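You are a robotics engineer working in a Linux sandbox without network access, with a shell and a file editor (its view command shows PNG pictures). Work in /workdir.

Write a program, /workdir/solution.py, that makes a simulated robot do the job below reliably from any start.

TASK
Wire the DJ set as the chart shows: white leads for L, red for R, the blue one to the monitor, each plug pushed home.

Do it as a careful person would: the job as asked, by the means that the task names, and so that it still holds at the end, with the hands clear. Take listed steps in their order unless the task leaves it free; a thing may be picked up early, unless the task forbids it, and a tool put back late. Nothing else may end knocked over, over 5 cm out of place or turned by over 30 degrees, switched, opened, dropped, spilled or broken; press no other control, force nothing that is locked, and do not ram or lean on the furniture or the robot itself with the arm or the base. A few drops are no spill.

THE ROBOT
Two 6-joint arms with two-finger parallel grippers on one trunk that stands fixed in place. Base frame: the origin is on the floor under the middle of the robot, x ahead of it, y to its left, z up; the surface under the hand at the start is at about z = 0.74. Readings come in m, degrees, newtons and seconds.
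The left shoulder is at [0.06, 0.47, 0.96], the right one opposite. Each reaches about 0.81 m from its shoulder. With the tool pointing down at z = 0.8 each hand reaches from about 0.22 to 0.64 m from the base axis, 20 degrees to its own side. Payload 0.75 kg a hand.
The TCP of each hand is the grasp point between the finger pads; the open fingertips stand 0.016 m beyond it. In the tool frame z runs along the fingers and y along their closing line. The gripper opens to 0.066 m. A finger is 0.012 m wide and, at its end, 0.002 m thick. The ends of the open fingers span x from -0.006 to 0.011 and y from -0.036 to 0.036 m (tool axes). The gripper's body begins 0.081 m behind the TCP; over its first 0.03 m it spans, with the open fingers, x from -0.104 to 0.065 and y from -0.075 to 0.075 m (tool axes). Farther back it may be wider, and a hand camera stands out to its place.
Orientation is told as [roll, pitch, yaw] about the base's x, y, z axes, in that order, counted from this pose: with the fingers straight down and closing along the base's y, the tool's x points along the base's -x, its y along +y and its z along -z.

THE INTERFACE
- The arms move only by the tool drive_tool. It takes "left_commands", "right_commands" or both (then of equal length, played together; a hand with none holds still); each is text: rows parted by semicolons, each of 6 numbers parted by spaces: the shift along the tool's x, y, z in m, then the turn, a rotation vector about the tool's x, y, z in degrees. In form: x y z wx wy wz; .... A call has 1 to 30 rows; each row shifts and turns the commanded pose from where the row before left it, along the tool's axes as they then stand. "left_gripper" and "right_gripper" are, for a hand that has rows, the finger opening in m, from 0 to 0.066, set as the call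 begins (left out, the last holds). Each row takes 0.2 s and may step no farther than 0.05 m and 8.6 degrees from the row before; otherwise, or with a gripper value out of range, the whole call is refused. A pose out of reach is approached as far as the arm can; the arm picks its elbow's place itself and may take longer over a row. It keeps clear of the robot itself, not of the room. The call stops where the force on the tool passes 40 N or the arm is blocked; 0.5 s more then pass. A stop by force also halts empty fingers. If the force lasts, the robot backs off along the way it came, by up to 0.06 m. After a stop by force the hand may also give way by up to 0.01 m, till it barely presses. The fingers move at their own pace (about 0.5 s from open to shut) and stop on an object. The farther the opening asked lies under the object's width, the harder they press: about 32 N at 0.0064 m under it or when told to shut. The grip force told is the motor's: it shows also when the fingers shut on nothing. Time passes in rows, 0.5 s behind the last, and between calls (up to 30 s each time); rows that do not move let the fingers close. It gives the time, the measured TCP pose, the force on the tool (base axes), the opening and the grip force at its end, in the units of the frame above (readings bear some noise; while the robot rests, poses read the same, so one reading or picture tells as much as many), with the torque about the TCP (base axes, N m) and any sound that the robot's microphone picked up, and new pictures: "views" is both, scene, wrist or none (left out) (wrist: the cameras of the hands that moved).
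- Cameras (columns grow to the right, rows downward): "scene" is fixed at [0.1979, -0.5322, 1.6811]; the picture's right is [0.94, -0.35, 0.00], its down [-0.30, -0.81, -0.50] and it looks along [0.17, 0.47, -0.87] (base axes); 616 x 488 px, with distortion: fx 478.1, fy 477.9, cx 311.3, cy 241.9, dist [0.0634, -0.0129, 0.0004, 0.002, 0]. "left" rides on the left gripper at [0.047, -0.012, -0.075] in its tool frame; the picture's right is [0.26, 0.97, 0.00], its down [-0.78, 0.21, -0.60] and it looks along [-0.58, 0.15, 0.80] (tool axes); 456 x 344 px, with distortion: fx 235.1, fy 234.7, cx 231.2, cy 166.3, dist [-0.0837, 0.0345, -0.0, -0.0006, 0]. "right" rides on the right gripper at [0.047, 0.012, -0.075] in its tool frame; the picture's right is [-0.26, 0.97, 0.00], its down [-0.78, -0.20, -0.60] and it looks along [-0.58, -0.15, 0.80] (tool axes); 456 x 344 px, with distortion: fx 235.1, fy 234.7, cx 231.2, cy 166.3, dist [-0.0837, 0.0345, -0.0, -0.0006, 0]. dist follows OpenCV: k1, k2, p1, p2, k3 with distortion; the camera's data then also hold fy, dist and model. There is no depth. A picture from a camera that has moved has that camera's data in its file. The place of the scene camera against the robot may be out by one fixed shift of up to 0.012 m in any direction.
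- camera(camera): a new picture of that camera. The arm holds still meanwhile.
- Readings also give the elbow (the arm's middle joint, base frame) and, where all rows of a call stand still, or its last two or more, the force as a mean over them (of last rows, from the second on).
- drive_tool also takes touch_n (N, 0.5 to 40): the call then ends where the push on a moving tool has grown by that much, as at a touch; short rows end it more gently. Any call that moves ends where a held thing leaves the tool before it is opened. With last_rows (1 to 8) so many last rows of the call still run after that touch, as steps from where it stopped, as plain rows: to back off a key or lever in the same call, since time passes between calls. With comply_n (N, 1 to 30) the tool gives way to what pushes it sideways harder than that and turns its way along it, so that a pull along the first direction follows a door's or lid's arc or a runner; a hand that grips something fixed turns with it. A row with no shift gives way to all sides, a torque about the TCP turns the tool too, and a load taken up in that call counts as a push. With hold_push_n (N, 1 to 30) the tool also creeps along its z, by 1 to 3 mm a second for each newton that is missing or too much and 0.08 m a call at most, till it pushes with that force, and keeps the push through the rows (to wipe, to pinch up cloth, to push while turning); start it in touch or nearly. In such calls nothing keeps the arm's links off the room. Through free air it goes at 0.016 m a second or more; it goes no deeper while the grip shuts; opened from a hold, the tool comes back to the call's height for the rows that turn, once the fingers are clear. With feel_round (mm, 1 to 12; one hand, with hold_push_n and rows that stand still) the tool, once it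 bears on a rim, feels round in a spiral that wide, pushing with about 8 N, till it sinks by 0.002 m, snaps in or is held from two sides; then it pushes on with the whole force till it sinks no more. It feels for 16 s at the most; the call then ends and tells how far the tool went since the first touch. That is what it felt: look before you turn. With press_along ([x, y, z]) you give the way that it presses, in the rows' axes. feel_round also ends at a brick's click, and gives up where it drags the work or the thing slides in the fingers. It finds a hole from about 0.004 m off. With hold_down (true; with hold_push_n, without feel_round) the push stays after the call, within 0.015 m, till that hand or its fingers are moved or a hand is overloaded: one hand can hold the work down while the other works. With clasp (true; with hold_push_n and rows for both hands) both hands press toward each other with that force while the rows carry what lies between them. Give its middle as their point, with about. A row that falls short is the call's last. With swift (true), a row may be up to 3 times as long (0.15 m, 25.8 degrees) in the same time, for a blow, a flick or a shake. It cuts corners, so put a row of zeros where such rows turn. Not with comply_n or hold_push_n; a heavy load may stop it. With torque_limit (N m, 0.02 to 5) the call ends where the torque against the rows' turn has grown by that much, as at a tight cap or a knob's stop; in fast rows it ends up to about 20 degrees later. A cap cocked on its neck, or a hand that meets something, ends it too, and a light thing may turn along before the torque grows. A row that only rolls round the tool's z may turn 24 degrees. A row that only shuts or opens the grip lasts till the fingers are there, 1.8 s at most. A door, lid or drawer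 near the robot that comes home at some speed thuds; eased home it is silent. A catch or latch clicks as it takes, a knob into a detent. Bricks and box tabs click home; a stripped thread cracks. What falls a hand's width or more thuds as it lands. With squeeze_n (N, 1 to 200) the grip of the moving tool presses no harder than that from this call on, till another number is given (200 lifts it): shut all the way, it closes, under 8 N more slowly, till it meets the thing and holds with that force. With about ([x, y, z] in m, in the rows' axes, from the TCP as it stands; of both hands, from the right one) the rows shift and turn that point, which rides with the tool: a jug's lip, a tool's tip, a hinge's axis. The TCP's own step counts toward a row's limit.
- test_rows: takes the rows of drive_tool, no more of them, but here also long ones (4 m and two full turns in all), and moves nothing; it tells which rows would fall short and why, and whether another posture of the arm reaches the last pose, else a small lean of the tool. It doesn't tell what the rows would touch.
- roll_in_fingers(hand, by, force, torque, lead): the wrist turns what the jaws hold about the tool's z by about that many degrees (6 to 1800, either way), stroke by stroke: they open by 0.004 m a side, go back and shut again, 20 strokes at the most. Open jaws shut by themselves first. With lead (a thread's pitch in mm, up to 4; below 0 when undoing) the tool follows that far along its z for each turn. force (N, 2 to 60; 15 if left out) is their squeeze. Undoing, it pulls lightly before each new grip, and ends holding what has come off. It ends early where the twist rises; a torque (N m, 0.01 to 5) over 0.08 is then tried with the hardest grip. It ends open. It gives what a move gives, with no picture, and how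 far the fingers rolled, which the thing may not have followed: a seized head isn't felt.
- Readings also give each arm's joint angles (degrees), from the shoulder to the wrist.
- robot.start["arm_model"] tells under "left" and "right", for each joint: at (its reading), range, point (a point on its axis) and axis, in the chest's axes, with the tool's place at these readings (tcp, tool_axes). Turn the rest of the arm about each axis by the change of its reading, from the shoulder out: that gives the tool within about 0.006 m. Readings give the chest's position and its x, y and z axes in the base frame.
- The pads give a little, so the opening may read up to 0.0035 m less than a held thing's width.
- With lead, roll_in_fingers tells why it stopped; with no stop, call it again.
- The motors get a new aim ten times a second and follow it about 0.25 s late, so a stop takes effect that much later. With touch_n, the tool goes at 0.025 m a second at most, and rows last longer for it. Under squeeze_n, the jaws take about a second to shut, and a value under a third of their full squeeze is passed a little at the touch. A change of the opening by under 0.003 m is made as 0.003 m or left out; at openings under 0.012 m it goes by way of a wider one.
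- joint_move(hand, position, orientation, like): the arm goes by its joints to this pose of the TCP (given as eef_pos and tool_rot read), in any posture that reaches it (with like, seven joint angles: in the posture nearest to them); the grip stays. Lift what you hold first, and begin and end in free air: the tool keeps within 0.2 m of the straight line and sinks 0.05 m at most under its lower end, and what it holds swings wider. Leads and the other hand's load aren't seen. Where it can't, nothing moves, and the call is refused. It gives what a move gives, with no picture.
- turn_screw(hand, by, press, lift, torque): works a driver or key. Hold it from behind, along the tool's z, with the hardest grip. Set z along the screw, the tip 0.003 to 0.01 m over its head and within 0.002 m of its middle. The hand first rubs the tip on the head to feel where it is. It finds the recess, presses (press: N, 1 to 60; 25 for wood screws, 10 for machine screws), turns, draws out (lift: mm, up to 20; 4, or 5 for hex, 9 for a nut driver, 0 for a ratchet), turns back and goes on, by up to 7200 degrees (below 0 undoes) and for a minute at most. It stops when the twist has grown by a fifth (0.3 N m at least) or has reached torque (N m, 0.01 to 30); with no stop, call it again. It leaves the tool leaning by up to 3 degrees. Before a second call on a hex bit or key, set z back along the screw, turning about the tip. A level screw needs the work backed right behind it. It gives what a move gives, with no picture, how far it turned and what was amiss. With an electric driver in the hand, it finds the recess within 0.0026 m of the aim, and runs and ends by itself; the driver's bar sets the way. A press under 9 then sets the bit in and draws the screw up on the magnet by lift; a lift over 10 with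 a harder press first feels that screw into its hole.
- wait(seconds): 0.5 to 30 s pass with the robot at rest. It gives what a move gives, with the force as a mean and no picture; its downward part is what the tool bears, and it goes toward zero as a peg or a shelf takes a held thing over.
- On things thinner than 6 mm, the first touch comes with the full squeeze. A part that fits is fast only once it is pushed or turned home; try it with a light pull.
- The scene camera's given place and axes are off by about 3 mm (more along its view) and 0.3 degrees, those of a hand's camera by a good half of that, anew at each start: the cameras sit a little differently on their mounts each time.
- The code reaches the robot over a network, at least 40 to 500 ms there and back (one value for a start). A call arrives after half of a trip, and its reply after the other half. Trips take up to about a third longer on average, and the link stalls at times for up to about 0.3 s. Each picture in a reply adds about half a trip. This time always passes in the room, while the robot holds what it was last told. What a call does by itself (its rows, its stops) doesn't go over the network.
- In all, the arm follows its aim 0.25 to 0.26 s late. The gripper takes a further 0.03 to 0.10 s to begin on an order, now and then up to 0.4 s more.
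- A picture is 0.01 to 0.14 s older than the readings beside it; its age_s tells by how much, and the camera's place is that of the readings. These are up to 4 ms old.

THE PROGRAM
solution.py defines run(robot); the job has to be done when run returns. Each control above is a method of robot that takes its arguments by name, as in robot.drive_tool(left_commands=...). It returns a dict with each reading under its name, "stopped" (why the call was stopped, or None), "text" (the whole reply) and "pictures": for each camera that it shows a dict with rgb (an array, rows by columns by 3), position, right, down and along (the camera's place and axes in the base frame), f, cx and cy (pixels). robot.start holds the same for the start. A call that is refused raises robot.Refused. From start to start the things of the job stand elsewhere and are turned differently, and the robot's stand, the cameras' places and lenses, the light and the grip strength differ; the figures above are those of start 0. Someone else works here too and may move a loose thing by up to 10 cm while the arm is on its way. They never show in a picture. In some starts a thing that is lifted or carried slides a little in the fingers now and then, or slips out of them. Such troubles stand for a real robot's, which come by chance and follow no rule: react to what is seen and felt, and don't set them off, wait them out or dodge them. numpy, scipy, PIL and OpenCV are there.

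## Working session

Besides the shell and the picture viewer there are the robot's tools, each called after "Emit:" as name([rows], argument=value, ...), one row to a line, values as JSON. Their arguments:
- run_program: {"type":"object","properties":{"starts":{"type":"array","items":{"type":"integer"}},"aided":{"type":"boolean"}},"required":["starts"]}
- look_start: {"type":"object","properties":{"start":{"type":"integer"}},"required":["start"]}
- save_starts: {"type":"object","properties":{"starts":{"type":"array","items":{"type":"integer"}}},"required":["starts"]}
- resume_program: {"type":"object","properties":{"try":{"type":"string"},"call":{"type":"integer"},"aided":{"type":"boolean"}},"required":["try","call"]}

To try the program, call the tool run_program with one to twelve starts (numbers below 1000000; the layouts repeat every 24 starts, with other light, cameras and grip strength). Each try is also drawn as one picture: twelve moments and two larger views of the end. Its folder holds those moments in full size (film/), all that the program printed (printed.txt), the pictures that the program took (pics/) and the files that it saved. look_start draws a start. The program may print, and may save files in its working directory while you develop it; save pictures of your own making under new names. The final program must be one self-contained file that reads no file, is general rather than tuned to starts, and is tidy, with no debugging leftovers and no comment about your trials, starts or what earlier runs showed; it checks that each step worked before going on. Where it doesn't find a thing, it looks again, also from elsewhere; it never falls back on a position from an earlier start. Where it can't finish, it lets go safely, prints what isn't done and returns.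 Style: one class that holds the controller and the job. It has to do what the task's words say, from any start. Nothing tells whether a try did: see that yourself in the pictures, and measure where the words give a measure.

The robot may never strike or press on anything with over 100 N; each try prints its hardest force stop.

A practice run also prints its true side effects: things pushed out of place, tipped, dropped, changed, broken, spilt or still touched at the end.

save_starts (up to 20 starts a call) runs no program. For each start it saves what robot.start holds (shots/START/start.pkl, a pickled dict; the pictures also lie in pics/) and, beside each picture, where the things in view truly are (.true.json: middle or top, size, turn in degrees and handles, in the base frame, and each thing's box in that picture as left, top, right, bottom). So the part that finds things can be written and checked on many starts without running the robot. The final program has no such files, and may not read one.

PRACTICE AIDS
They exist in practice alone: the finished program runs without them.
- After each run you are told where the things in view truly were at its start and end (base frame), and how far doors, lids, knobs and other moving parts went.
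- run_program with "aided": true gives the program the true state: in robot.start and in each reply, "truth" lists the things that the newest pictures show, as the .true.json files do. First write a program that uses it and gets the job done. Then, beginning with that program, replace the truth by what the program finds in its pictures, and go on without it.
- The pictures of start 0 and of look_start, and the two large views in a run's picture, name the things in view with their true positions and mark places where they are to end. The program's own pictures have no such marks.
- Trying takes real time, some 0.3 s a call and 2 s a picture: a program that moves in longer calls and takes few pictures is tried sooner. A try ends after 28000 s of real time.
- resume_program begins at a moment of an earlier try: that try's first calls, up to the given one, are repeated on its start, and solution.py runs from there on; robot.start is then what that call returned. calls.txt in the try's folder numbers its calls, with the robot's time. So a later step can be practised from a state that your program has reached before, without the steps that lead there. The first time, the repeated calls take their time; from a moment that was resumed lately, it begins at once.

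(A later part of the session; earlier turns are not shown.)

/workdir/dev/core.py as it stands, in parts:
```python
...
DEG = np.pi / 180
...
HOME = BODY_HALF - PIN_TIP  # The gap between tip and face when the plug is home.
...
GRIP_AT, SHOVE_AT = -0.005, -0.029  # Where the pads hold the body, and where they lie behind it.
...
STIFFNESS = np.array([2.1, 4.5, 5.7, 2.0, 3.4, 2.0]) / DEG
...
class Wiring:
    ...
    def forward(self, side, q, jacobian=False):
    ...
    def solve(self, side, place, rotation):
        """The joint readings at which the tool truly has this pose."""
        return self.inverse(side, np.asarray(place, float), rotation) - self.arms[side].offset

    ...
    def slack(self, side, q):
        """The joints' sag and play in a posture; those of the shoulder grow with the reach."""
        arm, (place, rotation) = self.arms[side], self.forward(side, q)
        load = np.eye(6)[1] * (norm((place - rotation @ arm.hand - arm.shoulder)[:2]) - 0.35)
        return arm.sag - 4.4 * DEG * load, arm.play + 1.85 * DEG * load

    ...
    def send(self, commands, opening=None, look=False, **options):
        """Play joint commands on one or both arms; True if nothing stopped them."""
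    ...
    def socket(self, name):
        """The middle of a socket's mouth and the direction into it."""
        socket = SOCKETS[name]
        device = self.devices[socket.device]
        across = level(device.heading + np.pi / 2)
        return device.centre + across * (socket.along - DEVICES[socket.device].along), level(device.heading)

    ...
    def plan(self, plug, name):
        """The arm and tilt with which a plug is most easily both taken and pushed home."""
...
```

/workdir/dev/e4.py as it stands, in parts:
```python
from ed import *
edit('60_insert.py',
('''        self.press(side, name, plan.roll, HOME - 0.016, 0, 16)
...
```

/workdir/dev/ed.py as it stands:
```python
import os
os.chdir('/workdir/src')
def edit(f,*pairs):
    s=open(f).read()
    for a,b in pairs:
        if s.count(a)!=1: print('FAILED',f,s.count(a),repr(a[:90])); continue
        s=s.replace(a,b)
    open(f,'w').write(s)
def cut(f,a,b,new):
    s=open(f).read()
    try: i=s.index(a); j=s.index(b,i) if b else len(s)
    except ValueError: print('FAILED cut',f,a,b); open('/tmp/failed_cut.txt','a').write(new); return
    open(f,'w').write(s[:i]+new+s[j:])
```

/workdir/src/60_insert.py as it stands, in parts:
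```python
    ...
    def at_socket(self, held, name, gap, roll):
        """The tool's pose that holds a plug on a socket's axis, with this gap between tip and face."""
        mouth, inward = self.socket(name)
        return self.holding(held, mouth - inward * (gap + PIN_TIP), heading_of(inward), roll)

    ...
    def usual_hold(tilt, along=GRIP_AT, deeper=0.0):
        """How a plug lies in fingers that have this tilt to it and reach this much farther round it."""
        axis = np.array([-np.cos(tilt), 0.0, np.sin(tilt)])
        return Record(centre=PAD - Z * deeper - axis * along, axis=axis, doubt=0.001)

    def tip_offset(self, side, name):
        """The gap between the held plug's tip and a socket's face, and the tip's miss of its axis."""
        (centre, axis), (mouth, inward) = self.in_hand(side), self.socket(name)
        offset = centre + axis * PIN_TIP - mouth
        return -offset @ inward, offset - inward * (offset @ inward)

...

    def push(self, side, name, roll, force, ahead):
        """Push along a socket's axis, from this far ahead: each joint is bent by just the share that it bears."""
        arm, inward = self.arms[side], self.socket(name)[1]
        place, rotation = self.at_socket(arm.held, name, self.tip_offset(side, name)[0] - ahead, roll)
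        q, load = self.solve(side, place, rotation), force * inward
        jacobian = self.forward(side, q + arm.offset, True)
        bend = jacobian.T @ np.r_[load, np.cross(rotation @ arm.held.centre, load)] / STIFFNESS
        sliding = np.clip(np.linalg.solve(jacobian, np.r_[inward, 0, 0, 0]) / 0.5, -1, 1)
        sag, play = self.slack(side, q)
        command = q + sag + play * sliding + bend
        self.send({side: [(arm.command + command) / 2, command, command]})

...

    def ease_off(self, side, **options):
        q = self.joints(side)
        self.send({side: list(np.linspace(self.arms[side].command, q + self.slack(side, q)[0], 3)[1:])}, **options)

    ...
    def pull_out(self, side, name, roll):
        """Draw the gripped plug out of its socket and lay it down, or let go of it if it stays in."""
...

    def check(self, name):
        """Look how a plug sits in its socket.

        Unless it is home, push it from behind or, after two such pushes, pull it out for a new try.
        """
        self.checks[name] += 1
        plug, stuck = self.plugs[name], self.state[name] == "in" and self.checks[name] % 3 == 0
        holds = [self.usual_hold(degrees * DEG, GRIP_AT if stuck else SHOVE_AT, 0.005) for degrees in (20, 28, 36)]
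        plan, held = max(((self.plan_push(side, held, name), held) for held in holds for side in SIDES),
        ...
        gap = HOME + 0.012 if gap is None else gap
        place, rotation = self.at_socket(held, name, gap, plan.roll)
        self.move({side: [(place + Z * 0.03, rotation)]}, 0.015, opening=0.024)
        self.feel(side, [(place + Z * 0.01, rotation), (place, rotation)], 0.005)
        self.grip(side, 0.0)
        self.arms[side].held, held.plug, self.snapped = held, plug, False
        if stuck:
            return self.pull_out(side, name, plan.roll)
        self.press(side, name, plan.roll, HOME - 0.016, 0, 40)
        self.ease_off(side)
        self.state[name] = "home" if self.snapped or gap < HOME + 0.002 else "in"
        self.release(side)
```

```bash
cd /workdir/dev; cat > e1.py <<'EOF'
from ed import *
cut('60_insert.py','    def push(self, side','    def ease_off', '''    def push(self, side, name, roll, force, lean):
        """Push along a socket's axis and lean a little: each joint is bent by just the share that it bears."""
        arm, inward = self.arms[side], self.socket(name)[1]
        place, rotation = self.at_socket(arm.held, name, self.tip_offset(side, name)[0] - 0.004, roll)
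        q, load = self.solve(side, place, rotation), force * inward + lean
        jacobian = self.forward(side, q + arm.offset, True)
        bend = jacobian.T @ np.r_[load, np.cross(rotation @ arm.held.centre, load)] / STIFFNESS
        sliding = np.clip(np.linalg.solve(jacobian, np.r_[inward, 0, 0, 0]) / 0.5, -1, 1)
        sag, play = self.slack(side, q)
        command = q + sag + play * sliding + bend
        self.send({side: [(arm.command + command) / 2, command, command]})

    def press(self, side, name, roll, goal, force, most, yielding=0.0):
        """Push on, harder when the plug sticks; the force that got its gap under goal, or None.

        A plug jams when it is pressed sideways, so the hand gives way to this share of the sideways force.
        """
        gap, inward, lean = self.tip_offset(side, name)[0], self.socket(name)[1], np.zeros(3)
        while gap > goal:
            if force > most or self.snapped or self.reply["stopped"] or self.reply[side + "_opening"] < 0.002:
                return None
            self.push(side, name, roll, force, lean)
            before, gap = gap, self.tip_offset(side, name)[0]
            if before - gap < 0.0015:
                felt = np.array(self.reply[side + "_wrist_force"])
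                lean = np.clip(lean + yielding * (felt - inward * (felt @ inward)), -15, 15)
                force += 4
        return force

''')
edit('60_insert.py',("self.press(side, name, plan.roll, HOME - 0.016, 0, 40)","self.press(side, name, plan.roll, HOME - 0.016, 0, 40, 0.7)"))
EOF
python3 e1.py; cd /workdir/dev; diff src_017/60_insert.py ../src/60_insert.py | head -80; python3 resume.py 017_start7 344 1
```

```text
19,20c19,20
<     def usual_hold(tilt, along=GRIP_AT):
<         """How a plug lies in fingers that have this tilt to it."""
---
>     def usual_hold(tilt, along=GRIP_AT, deeper=0.0):
>         """How a plug lies in fingers that have this tilt to it and reach this much farther round it."""
22c22
<         return Record(centre=PAD - axis * along, axis=axis)
---
>         return Record(centre=PAD - Z * deeper - axis * along, axis=axis, doubt=0.001)
56,57c56,57
<     def push(self, side, name, roll, force):
<         """Push along a socket's axis: each joint is bent by just the share of the force that it bears."""
---
>     def push(self, side, name, roll, force, lean):
>         """Push along a socket's axis and lean a little: each joint is bent by just the share that it bears."""
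60c60
<         q, load = self.solve(side, place, rotation), force * (inward - 0.03 * Z)
---
>         q, load = self.solve(side, place, rotation), force * inward + lean
68,70c68,73
<     def press(self, side, name, roll, goal, force, most):
<         """Push on, harder when the plug sticks; the force that got its gap under goal, or None."""
<         gap = self.tip_offset(side, name)[0]
---
>     def press(self, side, name, roll, goal, force, most, yielding=0.0):
>         """Push on, harder when the plug sticks; the force that got its gap under goal, or None.
> 
>         A plug jams when it is pressed sideways, so the hand gives way to this share of the sideways force.
>         """
>         gap, inward, lean = self.tip_offset(side, name)[0], self.socket(name)[1], np.zeros(3)
74c77
<             self.push(side, name, roll, force)
---
>             self.push(side, name, roll, force, lean)
76c79,82
<             force += 4 * (before - gap < 0.0015)
---
>             if before - gap < 0.0015:
>                 felt = np.array(self.reply[side + "_wrist_force"])
>                 lean = np.clip(lean + yielding * (felt - inward * (felt @ inward)), -15, 15)
>                 force += 4
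120c126
<             force = self.press(side, name, roll, HOME - 0.004, force, 32)
---
>             force = self.press(side, name, roll, HOME - 0.004, force, 36)
168a175,186
>     def pull_out(self, side, name, roll):
>         """Draw the gripped plug out of its socket and lay it down, or let go of it if it stays in."""
>         poses = [self.at_socket(self.arms[side].held, name, 0.015, roll)]
>         commands, _ = self.lead_ahead(side, self.route(side, poses, 0.004))
>         self.send({side: commands + commands[-1:]}, look=True)
>         view = self.view(side)
>         if self.measure_held(view) and self.tip_offset(side, name)[0] > 0.005 and self.refine(name, [view]):
>             self.state[name] = "empty"
>             self.lay_down(side)
>         else:
>             self.release(side)
> 
170c188,191
<         """Look how a plug sits in its socket, and push it home from behind unless it is."""
---
>         """Look how a plug sits in its socket.
> 
>         Unless it is home, push it from behind or, after two such pushes, pull it out for a new try.
>         """
172,173c193,194
<         plug = self.plugs[name]
<         holds = [self.usual_hold(degrees * DEG, SHOVE_AT) for degrees in (20, 28, 36)]
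---
>         plug, stuck = self.plugs[name], self.state[name] == "in" and self.checks[name] % 3 == 0
>         holds = [self.usual_hold(degrees * DEG, GRIP_AT if stuck else SHOVE_AT, 0.005) for degrees in (20, 28, 36)]
188c209
<         if self.state[name] == "home" and (gap is None or gap < HOME + 0.003):
---
>         if (not stuck if gap is None else gap < HOME + 0.003) and (stuck or self.state[name] == "home"):
197c218,220
<         self.press(side, name, plan.roll, HOME - 0.016, 0, 30)
---
>         if stuck:
```

Emit:
resume_program(try="017_start7", call=344, aided=true)

```text
start 7: the program ran to its end; ended at 962 s after 22 calls; force stops 0; side effects: none; picture: runs/027_start7/film.png
truly, at the start (base frame, m): white lead middle [0.471, 0.09, 0.743]; white plug middle [0.474, 0.374, 0.747], turned 4.0 degrees; white plug middle [0.468, -0.194, 0.747], turned 4.0 degrees; red lead middle [0.412, 0.156, 0.744]; red plug middle [0.409, 0.44, 0.747], turned -179.0 degrees; red plug middle [0.407, -0.128, 0.747], turned -4.0 degrees; white lead middle [0.411, -0.028, 0.743]; white plug middle [0.383, 0.248, 0.747], turned 88.0 degrees; white plug middle [0.391, -0.305, 0.747], turned -17.0 degrees; red lead middle [0.358, 0.135, 0.744]; red plug middle [0.378, 0.419, 0.747], turned -3.0 degrees; red plug middle [0.312, -0.144, 0.747], turned 175.0 degrees; blue lead middle [0.335, 0.029, 0.744]; blue plug middle [0.296, 0.308, 0.747], turned -129.0 degrees; blue plug middle [0.352, -0.252, 0.747], turned 177.0 degrees; white lead middle [0.295, 0.13, 0.743]
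truly, at the end (base frame, m): white lead middle [0.448, -0.163, 0.752]; white plug middle [0.515, 0.07, 0.785], turned 89.0 degrees; white plug middle [0.42, -0.445, 0.747], turned -12.0 degrees; red lead middle [0.361, -0.216, 0.743]; red plug middle [0.311, 0.058, 0.747], turned 16.0 degrees; red plug middle [0.382, -0.493, 0.747], turned 2.0 degrees; white lead middle [0.358, 0.376, 0.751]; white plug middle [0.517, 0.205, 0.785], turned -94.0 degrees; red lead middle [0.348, 0.291, 0.753]; red plug middle [0.396, 0.532, 0.747], turned -34.0 degrees; red plug middle [0.518, 0.16, 0.785], turned 92.0 degrees; blue lead middle [0.404, 0.157, 0.767]; blue plug middle [0.518, 0.115, 0.785], turned 90.0 degrees; white lead middle [0.321, -0.142, 0.751]; white plug middle [0.518, -0.02, 0.785], turned -88.0 degrees; white plug middle [0.304, -0.393, 0.747], turned -167.0 degrees
```

```bash
cd /workdir/runs; grep -v "^ *err" 027*/log.txt | tail -36 | head -30 | cut -c1-200
```

```text
#1 t921.3 survey>tour>move l[237.  532.  999.9] F[ 2  0 -2] o65.5 r[ 237.5  -83.8 1000. ] F[-4 -6 -2] o65.9 PIC  
#2 t923.8 survey>tour>move l[ 239.2  329.5 1000.7] F[-4  3 -1] o65.5 r[ 238.2 -238.5 1001.6] F[4 4 1] o65.9 PIC  
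#3 t926.1 survey>tour>move l[ 241.   124.6 1000.3] F[-4  6 -2] o65.5 r[ 239.3 -387.4  999.9] F[5 2 0] o65.9 PIC  
  NOTE MON:295,382,115 aL:333,638,91 aR:395,522,56 mR:314,46,95 2R:248,63,83 bL:302,-386,-77 bR:265,-482,-90 pL:422,-430,-113 pR:382,-486,-91
#4 t931.0 check>travel>move l[466.1  75.1 831.5] F[-5  6  1] o49.6 PIC  
== INSPECT MAIN L in gap -19.9
#5 t932.6 check>move l[470.6  72.2 822. ] F[-4  5  1] o23.5   
#6 t934.7 check>feel l[469.1  72.1 795.6] F[1 0 4] o23.5   
#7 t936.4 check>grip l[468.4  72.6 793.5] F[ 0 -1  7] o6.1   
#8 t937.6 check>push l[468.6  72.4 793.4] F[-15  12   6] o6.1   
  tip gap -18.0 miss [ 0.  -0.2 -0.7] force 0
#9 t938.9 check>push l[468.8  72.4 793.4] F[-24   6   3] o6.1   
  tip gap -18.1 miss [ 0.   0.5 -1.2] force 4
#10 t940.2 check>push l[469.2  72.5 793.3] F[-27   2   3] o6.1   
  tip gap -18.5 miss [ 0.   0.6 -1.4] force 8
#11 t941.5 check>push l[469.3  72.6 793.3] F[-27  -3   3] o6.1   
  tip gap -18.6 miss [ 0.   1.  -1.5] force 12
#12 t942.7 check>push l[469.3  72.5 793.2] F[-29  -2   3] o6.1   
  tip gap -18.6 miss [ 0.   0.9 -1.6] force 16
#13 t944.0 check>push l[475.   72.8 795.7] F[-25  -3  -4] o6.1   
  tip gap -24.5 miss [0. 1. 2.] force 20
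#14 t945.3 check>push l[476.   71.7 795.8] F[-36   8  -4] o6.1   
  tip gap -25.5 miss [ 0.  -0.3  2.1] force 20
#15 t946.7 check>push l[477.4  72.4 795.7] F[ 3 -3  0] o6.1   STOP stopped in row 3 (left hand): the arm was blocked; the commanded pose is now the measured one
  tip gap -26.9 miss [0.  0.9 1.9] force 24
#16 t947.8 check>ease_off l[477.4  72.3 795.5] F[ 3 -3 -4] o6.1   
#17 t949.2 check>release>grip l[478.3  70.7 799.6] F[ 3 -4 -3] o25.8   
#18 t952.0 check>release>move l[455.9  67.7 915.6] F[ 1  0 -3] o26.0   
== END {'MONITOR IN': 'empty', 'DECK A OUT L': 'empty', 'DECK A OUT R': 'empty', 'CH 1 L': 'home', 'CH 1 R': 'home', 'BOOTH': 'home', 'MAIN L': 'in', 'MAIN R': 'empty', 'CH 2 L': 'home', 'CH 2 R': 'em
#19 t952.9 let_go>anchor l[455.4  67.4 916.3] F[ 2 -5 -1] o26.0   
```

```bash
cd /workdir/dev; cat > e1.py <<'EOF'
from ed import *
cut('60_insert.py','    def pull_out(self','    def check(self', '')
edit('60_insert.py',
("goal, force, most, yielding=0.0):","goal, force, most, yield_from=np.inf):"),
("A plug jams when it is pressed sideways, so the hand gives way to this share of the sideways force.","A plug jams when it is pressed sideways, so from the given force on the hand leans away from that."),
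("lean + yielding * (felt - inward * (felt @ inward)), -15, 15)","lean + 0.7 * (felt - inward * (felt @ inward)) * (force >= yield_from), -15, 15)"),
("HOME - 0.016, 0, 40, 0.7)","HOME - 0.016, 0, 36, 0)"),
("HOME - 0.004, force, 36)","HOME - 0.004, force, 36, 16)"),
('''        """Look how a plug sits in its socket.

        Unless it is home, push it from behind or, after two such pushes, pull it out for a new try.
        """
''','''        """Look how a plug sits in its socket, and push it home from behind unless it is."""
'''),
('''        plug, stuck = self.plugs[name], self.state[name] == "in" and self.checks[name] % 3 == 0
        holds = [self.usual_hold(degrees * DEG, GRIP_AT if stuck else SHOVE_AT, 0.005) for degrees in (20, 28, 36)]
''','''        plug, holds = self.plugs[name], [self.usual_hold(degrees * DEG, SHOVE_AT, 0.005) for degrees in (20, 28, 36)]
'''),
('''        if (not stuck if gap is None else gap < HOME + 0.003) and (stuck or self.state[name] == "home"):
''','''        if self.state[name] == "home" and (gap is None or gap < HOME + 0.003):
'''),
('''        if stuck:
            return self.pull_out(side, name, plan.roll)
''',''))
EOF
python3 e1.py; cd /workdir/dev; sed -n '/def check(self/,$p' ../src/60_insert.py; python3 resume.py 017_start7 344 3; grep -h "INSPECT" ../runs/017*/log.txt | awk '{print $(NF-2), $NF}' | sort | awk '{a[$1]=a[$1]" "$2} END{for(k in a) print k":"a[k]}'
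```

```text
    def check(self, name):
        """Look how a plug sits in its socket, and push it home from behind unless it is."""
        self.checks[name] += 1
        plug, holds = self.plugs[name], [self.usual_hold(degrees * DEG, SHOVE_AT, 0.005) for degrees in (20, 28, 36)]
        plan, held = max(((self.plan_push(side, held, name), held) for held in holds for side in SIDES),
                         key=lambda pair: pair[0].ease)
        side, inward, gap, views = plan.side, self.socket(name)[1], None, []
        for back, aside, up in ((0.015, 0.0, 0.04), (0.0, 0.012, 0.07), (0.04, -0.012, 0.04)):
            place, rotation = self.at_socket(held, name, HOME + back, plan.roll)
            self.travel(side, place + np.cross(Z, inward) * aside + Z * up, rotation, opening=0.05, look=True)
            views.append(self.view(side))
            gap = self.inspect(name, self.view(side))
            if gap is not None:
                break
        if gap is None and len(self.search(name, views, 0.02, [heading_of(inward)])) > 1:
            self.state[name], plug.seen = "empty", False
            plug.centre, plug.axis = np.r_[(self.socket(name)[0] - inward * 0.05)[:2], TABLE + BODY_RADIUS], inward
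            raise RuntimeError("the plug has come out of %s" % name)
        if self.state[name] == "home" and (gap is None or gap < HOME + 0.003):
            self.state[name] = "checked"
            return
        gap = HOME + 0.012 if gap is None else gap
        place, rotation = self.at_socket(held, name, gap, plan.roll)
        self.move({side: [(place + Z * 0.03, rotation)]}, 0.015, opening=0.024)
        self.feel(side, [(place + Z * 0.01, rotation), (place, rotation)], 0.005)
        self.grip(side, 0.0)
        self.arms[side].held, held.plug, self.snapped = held, plug, False
        self.press(side, name, plan.roll, HOME - 0.016, 0, 36, 0)
        self.ease_off(side)
        self.state[name] = "home" if self.snapped or gap < HOME + 0.002 else "in"
        self.release(side)

in: -19.3 -19.5 -19.7 -19.7 -19.9 -20.4 -22.9 -24.0 -24.8 -26.8 -28.8 -37.2
home: -27.9 -28.3 -28.4 -28.4 -28.5 -28.5 -28.6 -28.7 -28.7 -28.8 -28.9 -28.9 -29.0 -29.0 -29.0 -29.0 -29.1 -29.1 -29.1 -29.2 -29.2 -29.2 -29.2 -29.2 -29.2 -29.2 -29.2 -29.3 -29.3 -29.3 -29.3 -29.3 -29.3 -29.3 -29.3 -29.3 -29.4 -29.4 -29.4 -29.4 -29.4 -29.4 -29.4 -29.4 -29.4 -29.4 -29.5 -29.5 -29.5 -29.5 -29.5 -29.5 -29.5 -29.5 -29.5 -29.6 -29.6 -29.6 -29.6 -29.6 -29.6 -29.6 -29.6 -29.6 -29.6 -29.7 -29.7 -29.7 -29.7 -29.7 -29.7 -29.7 -29.7 -29.7 -29.7 -29.7 -29.7 -29.7 -29.8 -29.8 -29.8 -29.8 -29.9 -29.9 -29.9 -29.9 -29.9 -29.9 -29.9 -29.9 -29.9 -29.9 -29.9 -30.0 -30.0 -30.0 -30.0 -30.1 -30.1 -30.1 -30.1 -30.1 -30.1 -30.1 -30.1 -30.1 -30.1 -30.2 -30.2 -30.2 -30.2 -30.2 -30.2 -30.2 -30.2 -30.2 -30.2 -30.3 -30.3 -30.3 -30.3 -30.4 -30.6 -30.6 -37.7 -37.7 -37.8 -37.8 -37.9 -38.0 -38.1 -38.2 -38.3 -38.5 -38.5 -38.5 -38.5 -38.6
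```

Emit:
resume_program(try="017_start7", call=344, aided=true)

```text
start 7: the program ran to its end; ended at 1023 s after 48 calls; force stops 0; side effects: none; picture: runs/028_start7/film.png
truly, at the start (base frame, m): white lead middle [0.471, 0.09, 0.743]; white plug middle [0.474, 0.374, 0.747], turned 4.0 degrees; white plug middle [0.468, -0.194, 0.747], turned 4.0 degrees; red lead middle [0.412, 0.156, 0.744]; red plug middle [0.409, 0.44, 0.747], turned -179.0 degrees; red plug middle [0.407, -0.128, 0.747], turned -4.0 degrees; white lead middle [0.411, -0.028, 0.743]; white plug middle [0.383, 0.248, 0.747], turned 88.0 degrees; white plug middle [0.391, -0.305, 0.747], turned -17.0 degrees; red lead middle [0.358, 0.135, 0.744]; red plug middle [0.378, 0.419, 0.747], turned -3.0 degrees; red plug middle [0.312, -0.144, 0.747], turned 175.0 degrees; blue lead middle [0.335, 0.029, 0.744]; blue plug middle [0.296, 0.308, 0.747], turned -129.0 degrees; blue plug middle [0.352, -0.252, 0.747], turned 177.0 degrees; white lead middle [0.295, 0.13, 0.743]
truly, at the end (base frame, m): white lead middle [0.453, -0.161, 0.751]; white plug middle [0.516, 0.071, 0.785], turned 89.0 degrees; white plug middle [0.418, -0.44, 0.747], turned -18.0 degrees; red lead middle [0.361, -0.216, 0.743]; red plug middle [0.311, 0.058, 0.747], turned 16.0 degrees; red plug middle [0.382, -0.493, 0.747], turned 2.0 degrees; white lead middle [0.358, 0.376, 0.751]; white plug middle [0.517, 0.205, 0.785], turned -94.0 degrees; red lead middle [0.348, 0.292, 0.753]; red plug middle [0.396, 0.532, 0.747], turned -35.0 degrees; red plug middle [0.518, 0.16, 0.785], turned 92.0 degrees; blue lead middle [0.408, 0.15, 0.768]; blue plug middle [0.517, 0.115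, 0.785], turned 90.0 degrees; white lead middle [0.321, -0.142, 0.751]; white plug middle [0.517, -0.02, 0.785], turned -88.0 degrees; white plug middle [0.304, -0.393, 0.747], turned -167.0 degrees
```

```bash
cd /workdir/runs; grep -v "^ *err\|tip gap" 028*/log.txt | head -50 | tail -45 | cut -c1-160
```

```text
== INSPECT MAIN L in gap -20.0
#5 t932.2 check>move l[470.8  74.1 821.3] F[-5  6  0] o23.5   
#6 t934.3 check>feel l[471.9  72.6 796. ] F[ 1 -2  4] o23.5   
#7 t936.0 check>grip l[471.6  72.8 794.4] F[ 0 -2  6] o6.9   
#8 t937.2 check>push l[471.9  72.4 794.4] F[-15  13   8] o6.9   
#9 t938.5 check>push l[472.1  72.3 794.3] F[-26   4   5] o6.9   
#10 t939.8 check>push l[472.8  72.9 794.4] F[-28   3   1] o6.9   
#11 t941.1 check>push l[473.   72.9 794.5] F[-31   3   2] o6.9   
#12 t942.4 check>push l[473.2  72.7 794.6] F[-33   1   2] o6.9   
#13 t943.7 check>push l[477.5  73.  796. ] F[-29  -2  -2] o6.9   
#14 t944.9 check>push l[479.   72.5 796.8] F[-36   5  -4] o6.9   
#15 t946.1 check>push l[480.1  73.7 796.5] F[ 2 -3  0] o7.1   STOP stopped in row 3 (left hand): the arm was blocked; the commanded pose is now the measured one
#16 t947.2 check>ease_off l[480.   73.5 796.3] F[ 5 -7 -4] o7.1   
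#17 t948.7 check>release>grip l[480.9  72.  800.5] F[ 4 -6 -2] o25.8   
#18 t951.4 check>release>move l[456.9  68.6 916.1] F[ 0 -1 -4] o26.0   
#19 t952.4 let_go>anchor l[456.4  68.1 916.4] F[ 1 -2  0] o26.0   
#20 t953.9 check>travel>move l[465.8  75.5 832.4] F[ 0 -1  2] o50.2 PIC  
== INSPECT MAIN L in gap -32.8
#21 t955.6 check>move l[482.4  75.3 820.4] F[-7  8  0] o24.1   
#22 t957.7 check>feel l[485.3  72.6 796.5] F[0 1 7] o24.4   
#23 t959.4 check>grip l[484.7  73.3 794.1] F[-2  4  7] o12.6   
#24 t960.7 check>push l[484.9  72.2 794. ] F[-16  14   8] o12.6   
#25 t961.9 check>push l[485.8  72.4 793.7] F[-20  -1   5] o12.6   
#26 t963.2 check>push l[488.3  73.1 794.7] F[-27   5  -1] o12.6  HEARD snap 
#27 t964.3 check>ease_off l[488.2  73.2 794.7] F[-4  6 -2] o12.6   
#28 t966.6 check>release>grip l[488.2  73.1 794.7] F[ 2 -3  1] o25.4   
#29 t969.3 check>release>move l[464.5  72.7 897.1] F[ 0  0 -3] o25.6   
== NEXT #29 bR:265,-482,-90 draw missing
#30 t973.1 draw_out>take>pick>travel>move l[234.5 531.8 999.1] F[ 5  1 -1] o25.6   
#31 t977.1 draw_out>take>pick>travel>move r[ 270.1 -458.7  820. ] F[1 0 2] o39.9 PIC  
  NOTE aR:395,522,56 mR:314,46,95 2R:248,63,83 bR:265,-482,-90 pR:382,-486,-91
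  spot [-5. 26.] False
#32 t978.8 draw_out>take>pick>move r[ 267.  -480.2  780.1] F[2 0 4] o26.0 PIC  
#33 t981.0 draw_out>take>pick>feel r[ 265.7 -479.5  756.9] F[ 0 -1 14] o25.4   
#34 t982.5 draw_out>take>pick>grip r[ 266.  -479.4  756.5] F[ 0 -1  9] o12.6   
#35 t984.2 draw_out>take>pick>lift>move r[ 271.5 -477.8  809.2] F[ 0 -1 -6] o12.6 PIC  
  held True [-0.7 -0.6 10. ] tilt 0.2 yaw -0.1 tip [-48.   -0.7  10.1] share 0.94
#36 t987.0 draw_out>lay_down>travel>move r[ 262.5 -522.9  777.5] F[2 0 3] o12.6   
#37 t988.7 draw_out>lay_down>feel r[ 264.8 -524.3  758.5] F[-2  1  2] o12.6   
#38 t990.2 draw_out>lay_down>release>grip r[ 265.2 -524.7  758.4] F[-1  1  2] o25.6   
#39 t992.9 draw_out>lay_down>release>move r[ 279.6 -497.4  855.7] F[ 0 -1 -5] o25.6   
== LAID bR:261,-527,-90? mate 2R:249,20,91?
#40 t997.0 draw_out>survey>tour>move l[236.3 531.7 999. ] F[-3  0 -2] o65.5 r[ 241.2  -82.4 1002.8] F[-4 -6 -2] o65.5 PIC  
#41 t999.5 draw_out>survey>tour>move l[ 240.4  326.5 1000.7] F[-3  3  0] o65.5 r[ 239.4 -236.6 1001.5] F[5 4 1] o65.5 PIC  
#42 t1001.8 draw_out>survey>tour>move l[240.9 120.1 998.6] F[-4  5 -3] o65.5 r[ 237.2 -385.8  999.6] F[5 3 1] o65.5 PIC  
```

```bash
cd /workdir/runs; for f in 01[4-7]*/log.txt; do awk -v f=$f '/== INSPECT/{if(s!="")print s; s=""; if($0~/ in gap/) s=f" "$0} /HEARD/{if(s!=""&&$0~/check/) s=s" SNAP"} /== NEXT/{if(s!="")print s; s=""} END{if(s!="")print s}' $f; done
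```

```text
014_start2/log.txt == INSPECT CH 1 R in gap None
014_start2/log.txt == INSPECT CH 1 R in gap None
014_start2/log.txt == INSPECT CH 1 R in gap None
014_start2/log.txt == INSPECT CH 1 R in gap None
014_start2/log.txt == INSPECT CH 1 R in gap None
014_start2/log.txt == INSPECT CH 1 R in gap -17.8
014_start2/log.txt == INSPECT CH 1 R in gap -19.1
014_start2/log.txt == INSPECT CH 1 R in gap -19.0 SNAP
015_start0/log.txt == INSPECT CH 1 L in gap -20.9 SNAP
015_start11/log.txt == INSPECT CH 2 L in gap -29.3 SNAP
015_start11/log.txt == INSPECT AMP IN L in gap None
015_start11/log.txt == INSPECT AMP IN L in gap None
015_start11/log.txt == INSPECT AMP IN L in gap None
015_start18/log.txt == INSPECT DECK A OUT L in gap -17.5 SNAP
015_start23/log.txt == INSPECT CH 1 L in gap -20.6 SNAP
015_start23/log.txt == INSPECT CH 2 R in gap -19.6 SNAP
015_start3/log.txt == INSPECT CH 1 R in gap -18.7 SNAP
015_start3/log.txt == INSPECT BOOTH in gap -27.2 SNAP
015_start3/log.txt == INSPECT AMP IN R in gap None
015_start3/log.txt == INSPECT AMP IN R in gap None
017_start11/log.txt == INSPECT CH 1 L in gap -28.8 SNAP
017_start18/log.txt == INSPECT DECK B OUT L in gap -20.4 SNAP
017_start18/log.txt == INSPECT DECK B OUT R in gap -26.8 SNAP
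017_start6/log.txt == INSPECT CH 2 L in gap -19.7 SNAP
017_start7/log.txt == INSPECT CH 1 R in gap -22.9 SNAP
017_start7/log.txt == INSPECT MAIN L in gap -19.9
017_start7/log.txt == INSPECT MAIN L in gap -19.3
017_start7/log.txt == INSPECT MAIN L in gap -19.5
017_start7/log.txt == INSPECT MAIN L in gap -19.7
017_start8/log.txt == INSPECT CH 2 L in gap -37.2 SNAP
017_start8/log.txt == INSPECT BOOTH in gap -24.0
017_start8/log.txt == INSPECT BOOTH in gap -24.8 SNAP
```

```bash
cd /workdir/dev; cat > e1.py <<'EOF'
from ed import *
edit('60_insert.py',
('''"home" if self.snapped or gap < HOME + 0.002 else "in"''','''"home" if self.snapped or gap < HOME + 0.002 and self.checks[name] > 2 else "in"'''))
EOF
python3 e1.py; cd /workdir/dev; python3 build.py tail_trace.py; python3 lint.py; rm -rf src_029; cp -r ../src src_029; df -h /workdir | tail -1
```

```text
undefined self.* set() unused methods set()
unused globals set()
long [] 1691
/dev/vda        252G  6.4G   75G   8% /
```

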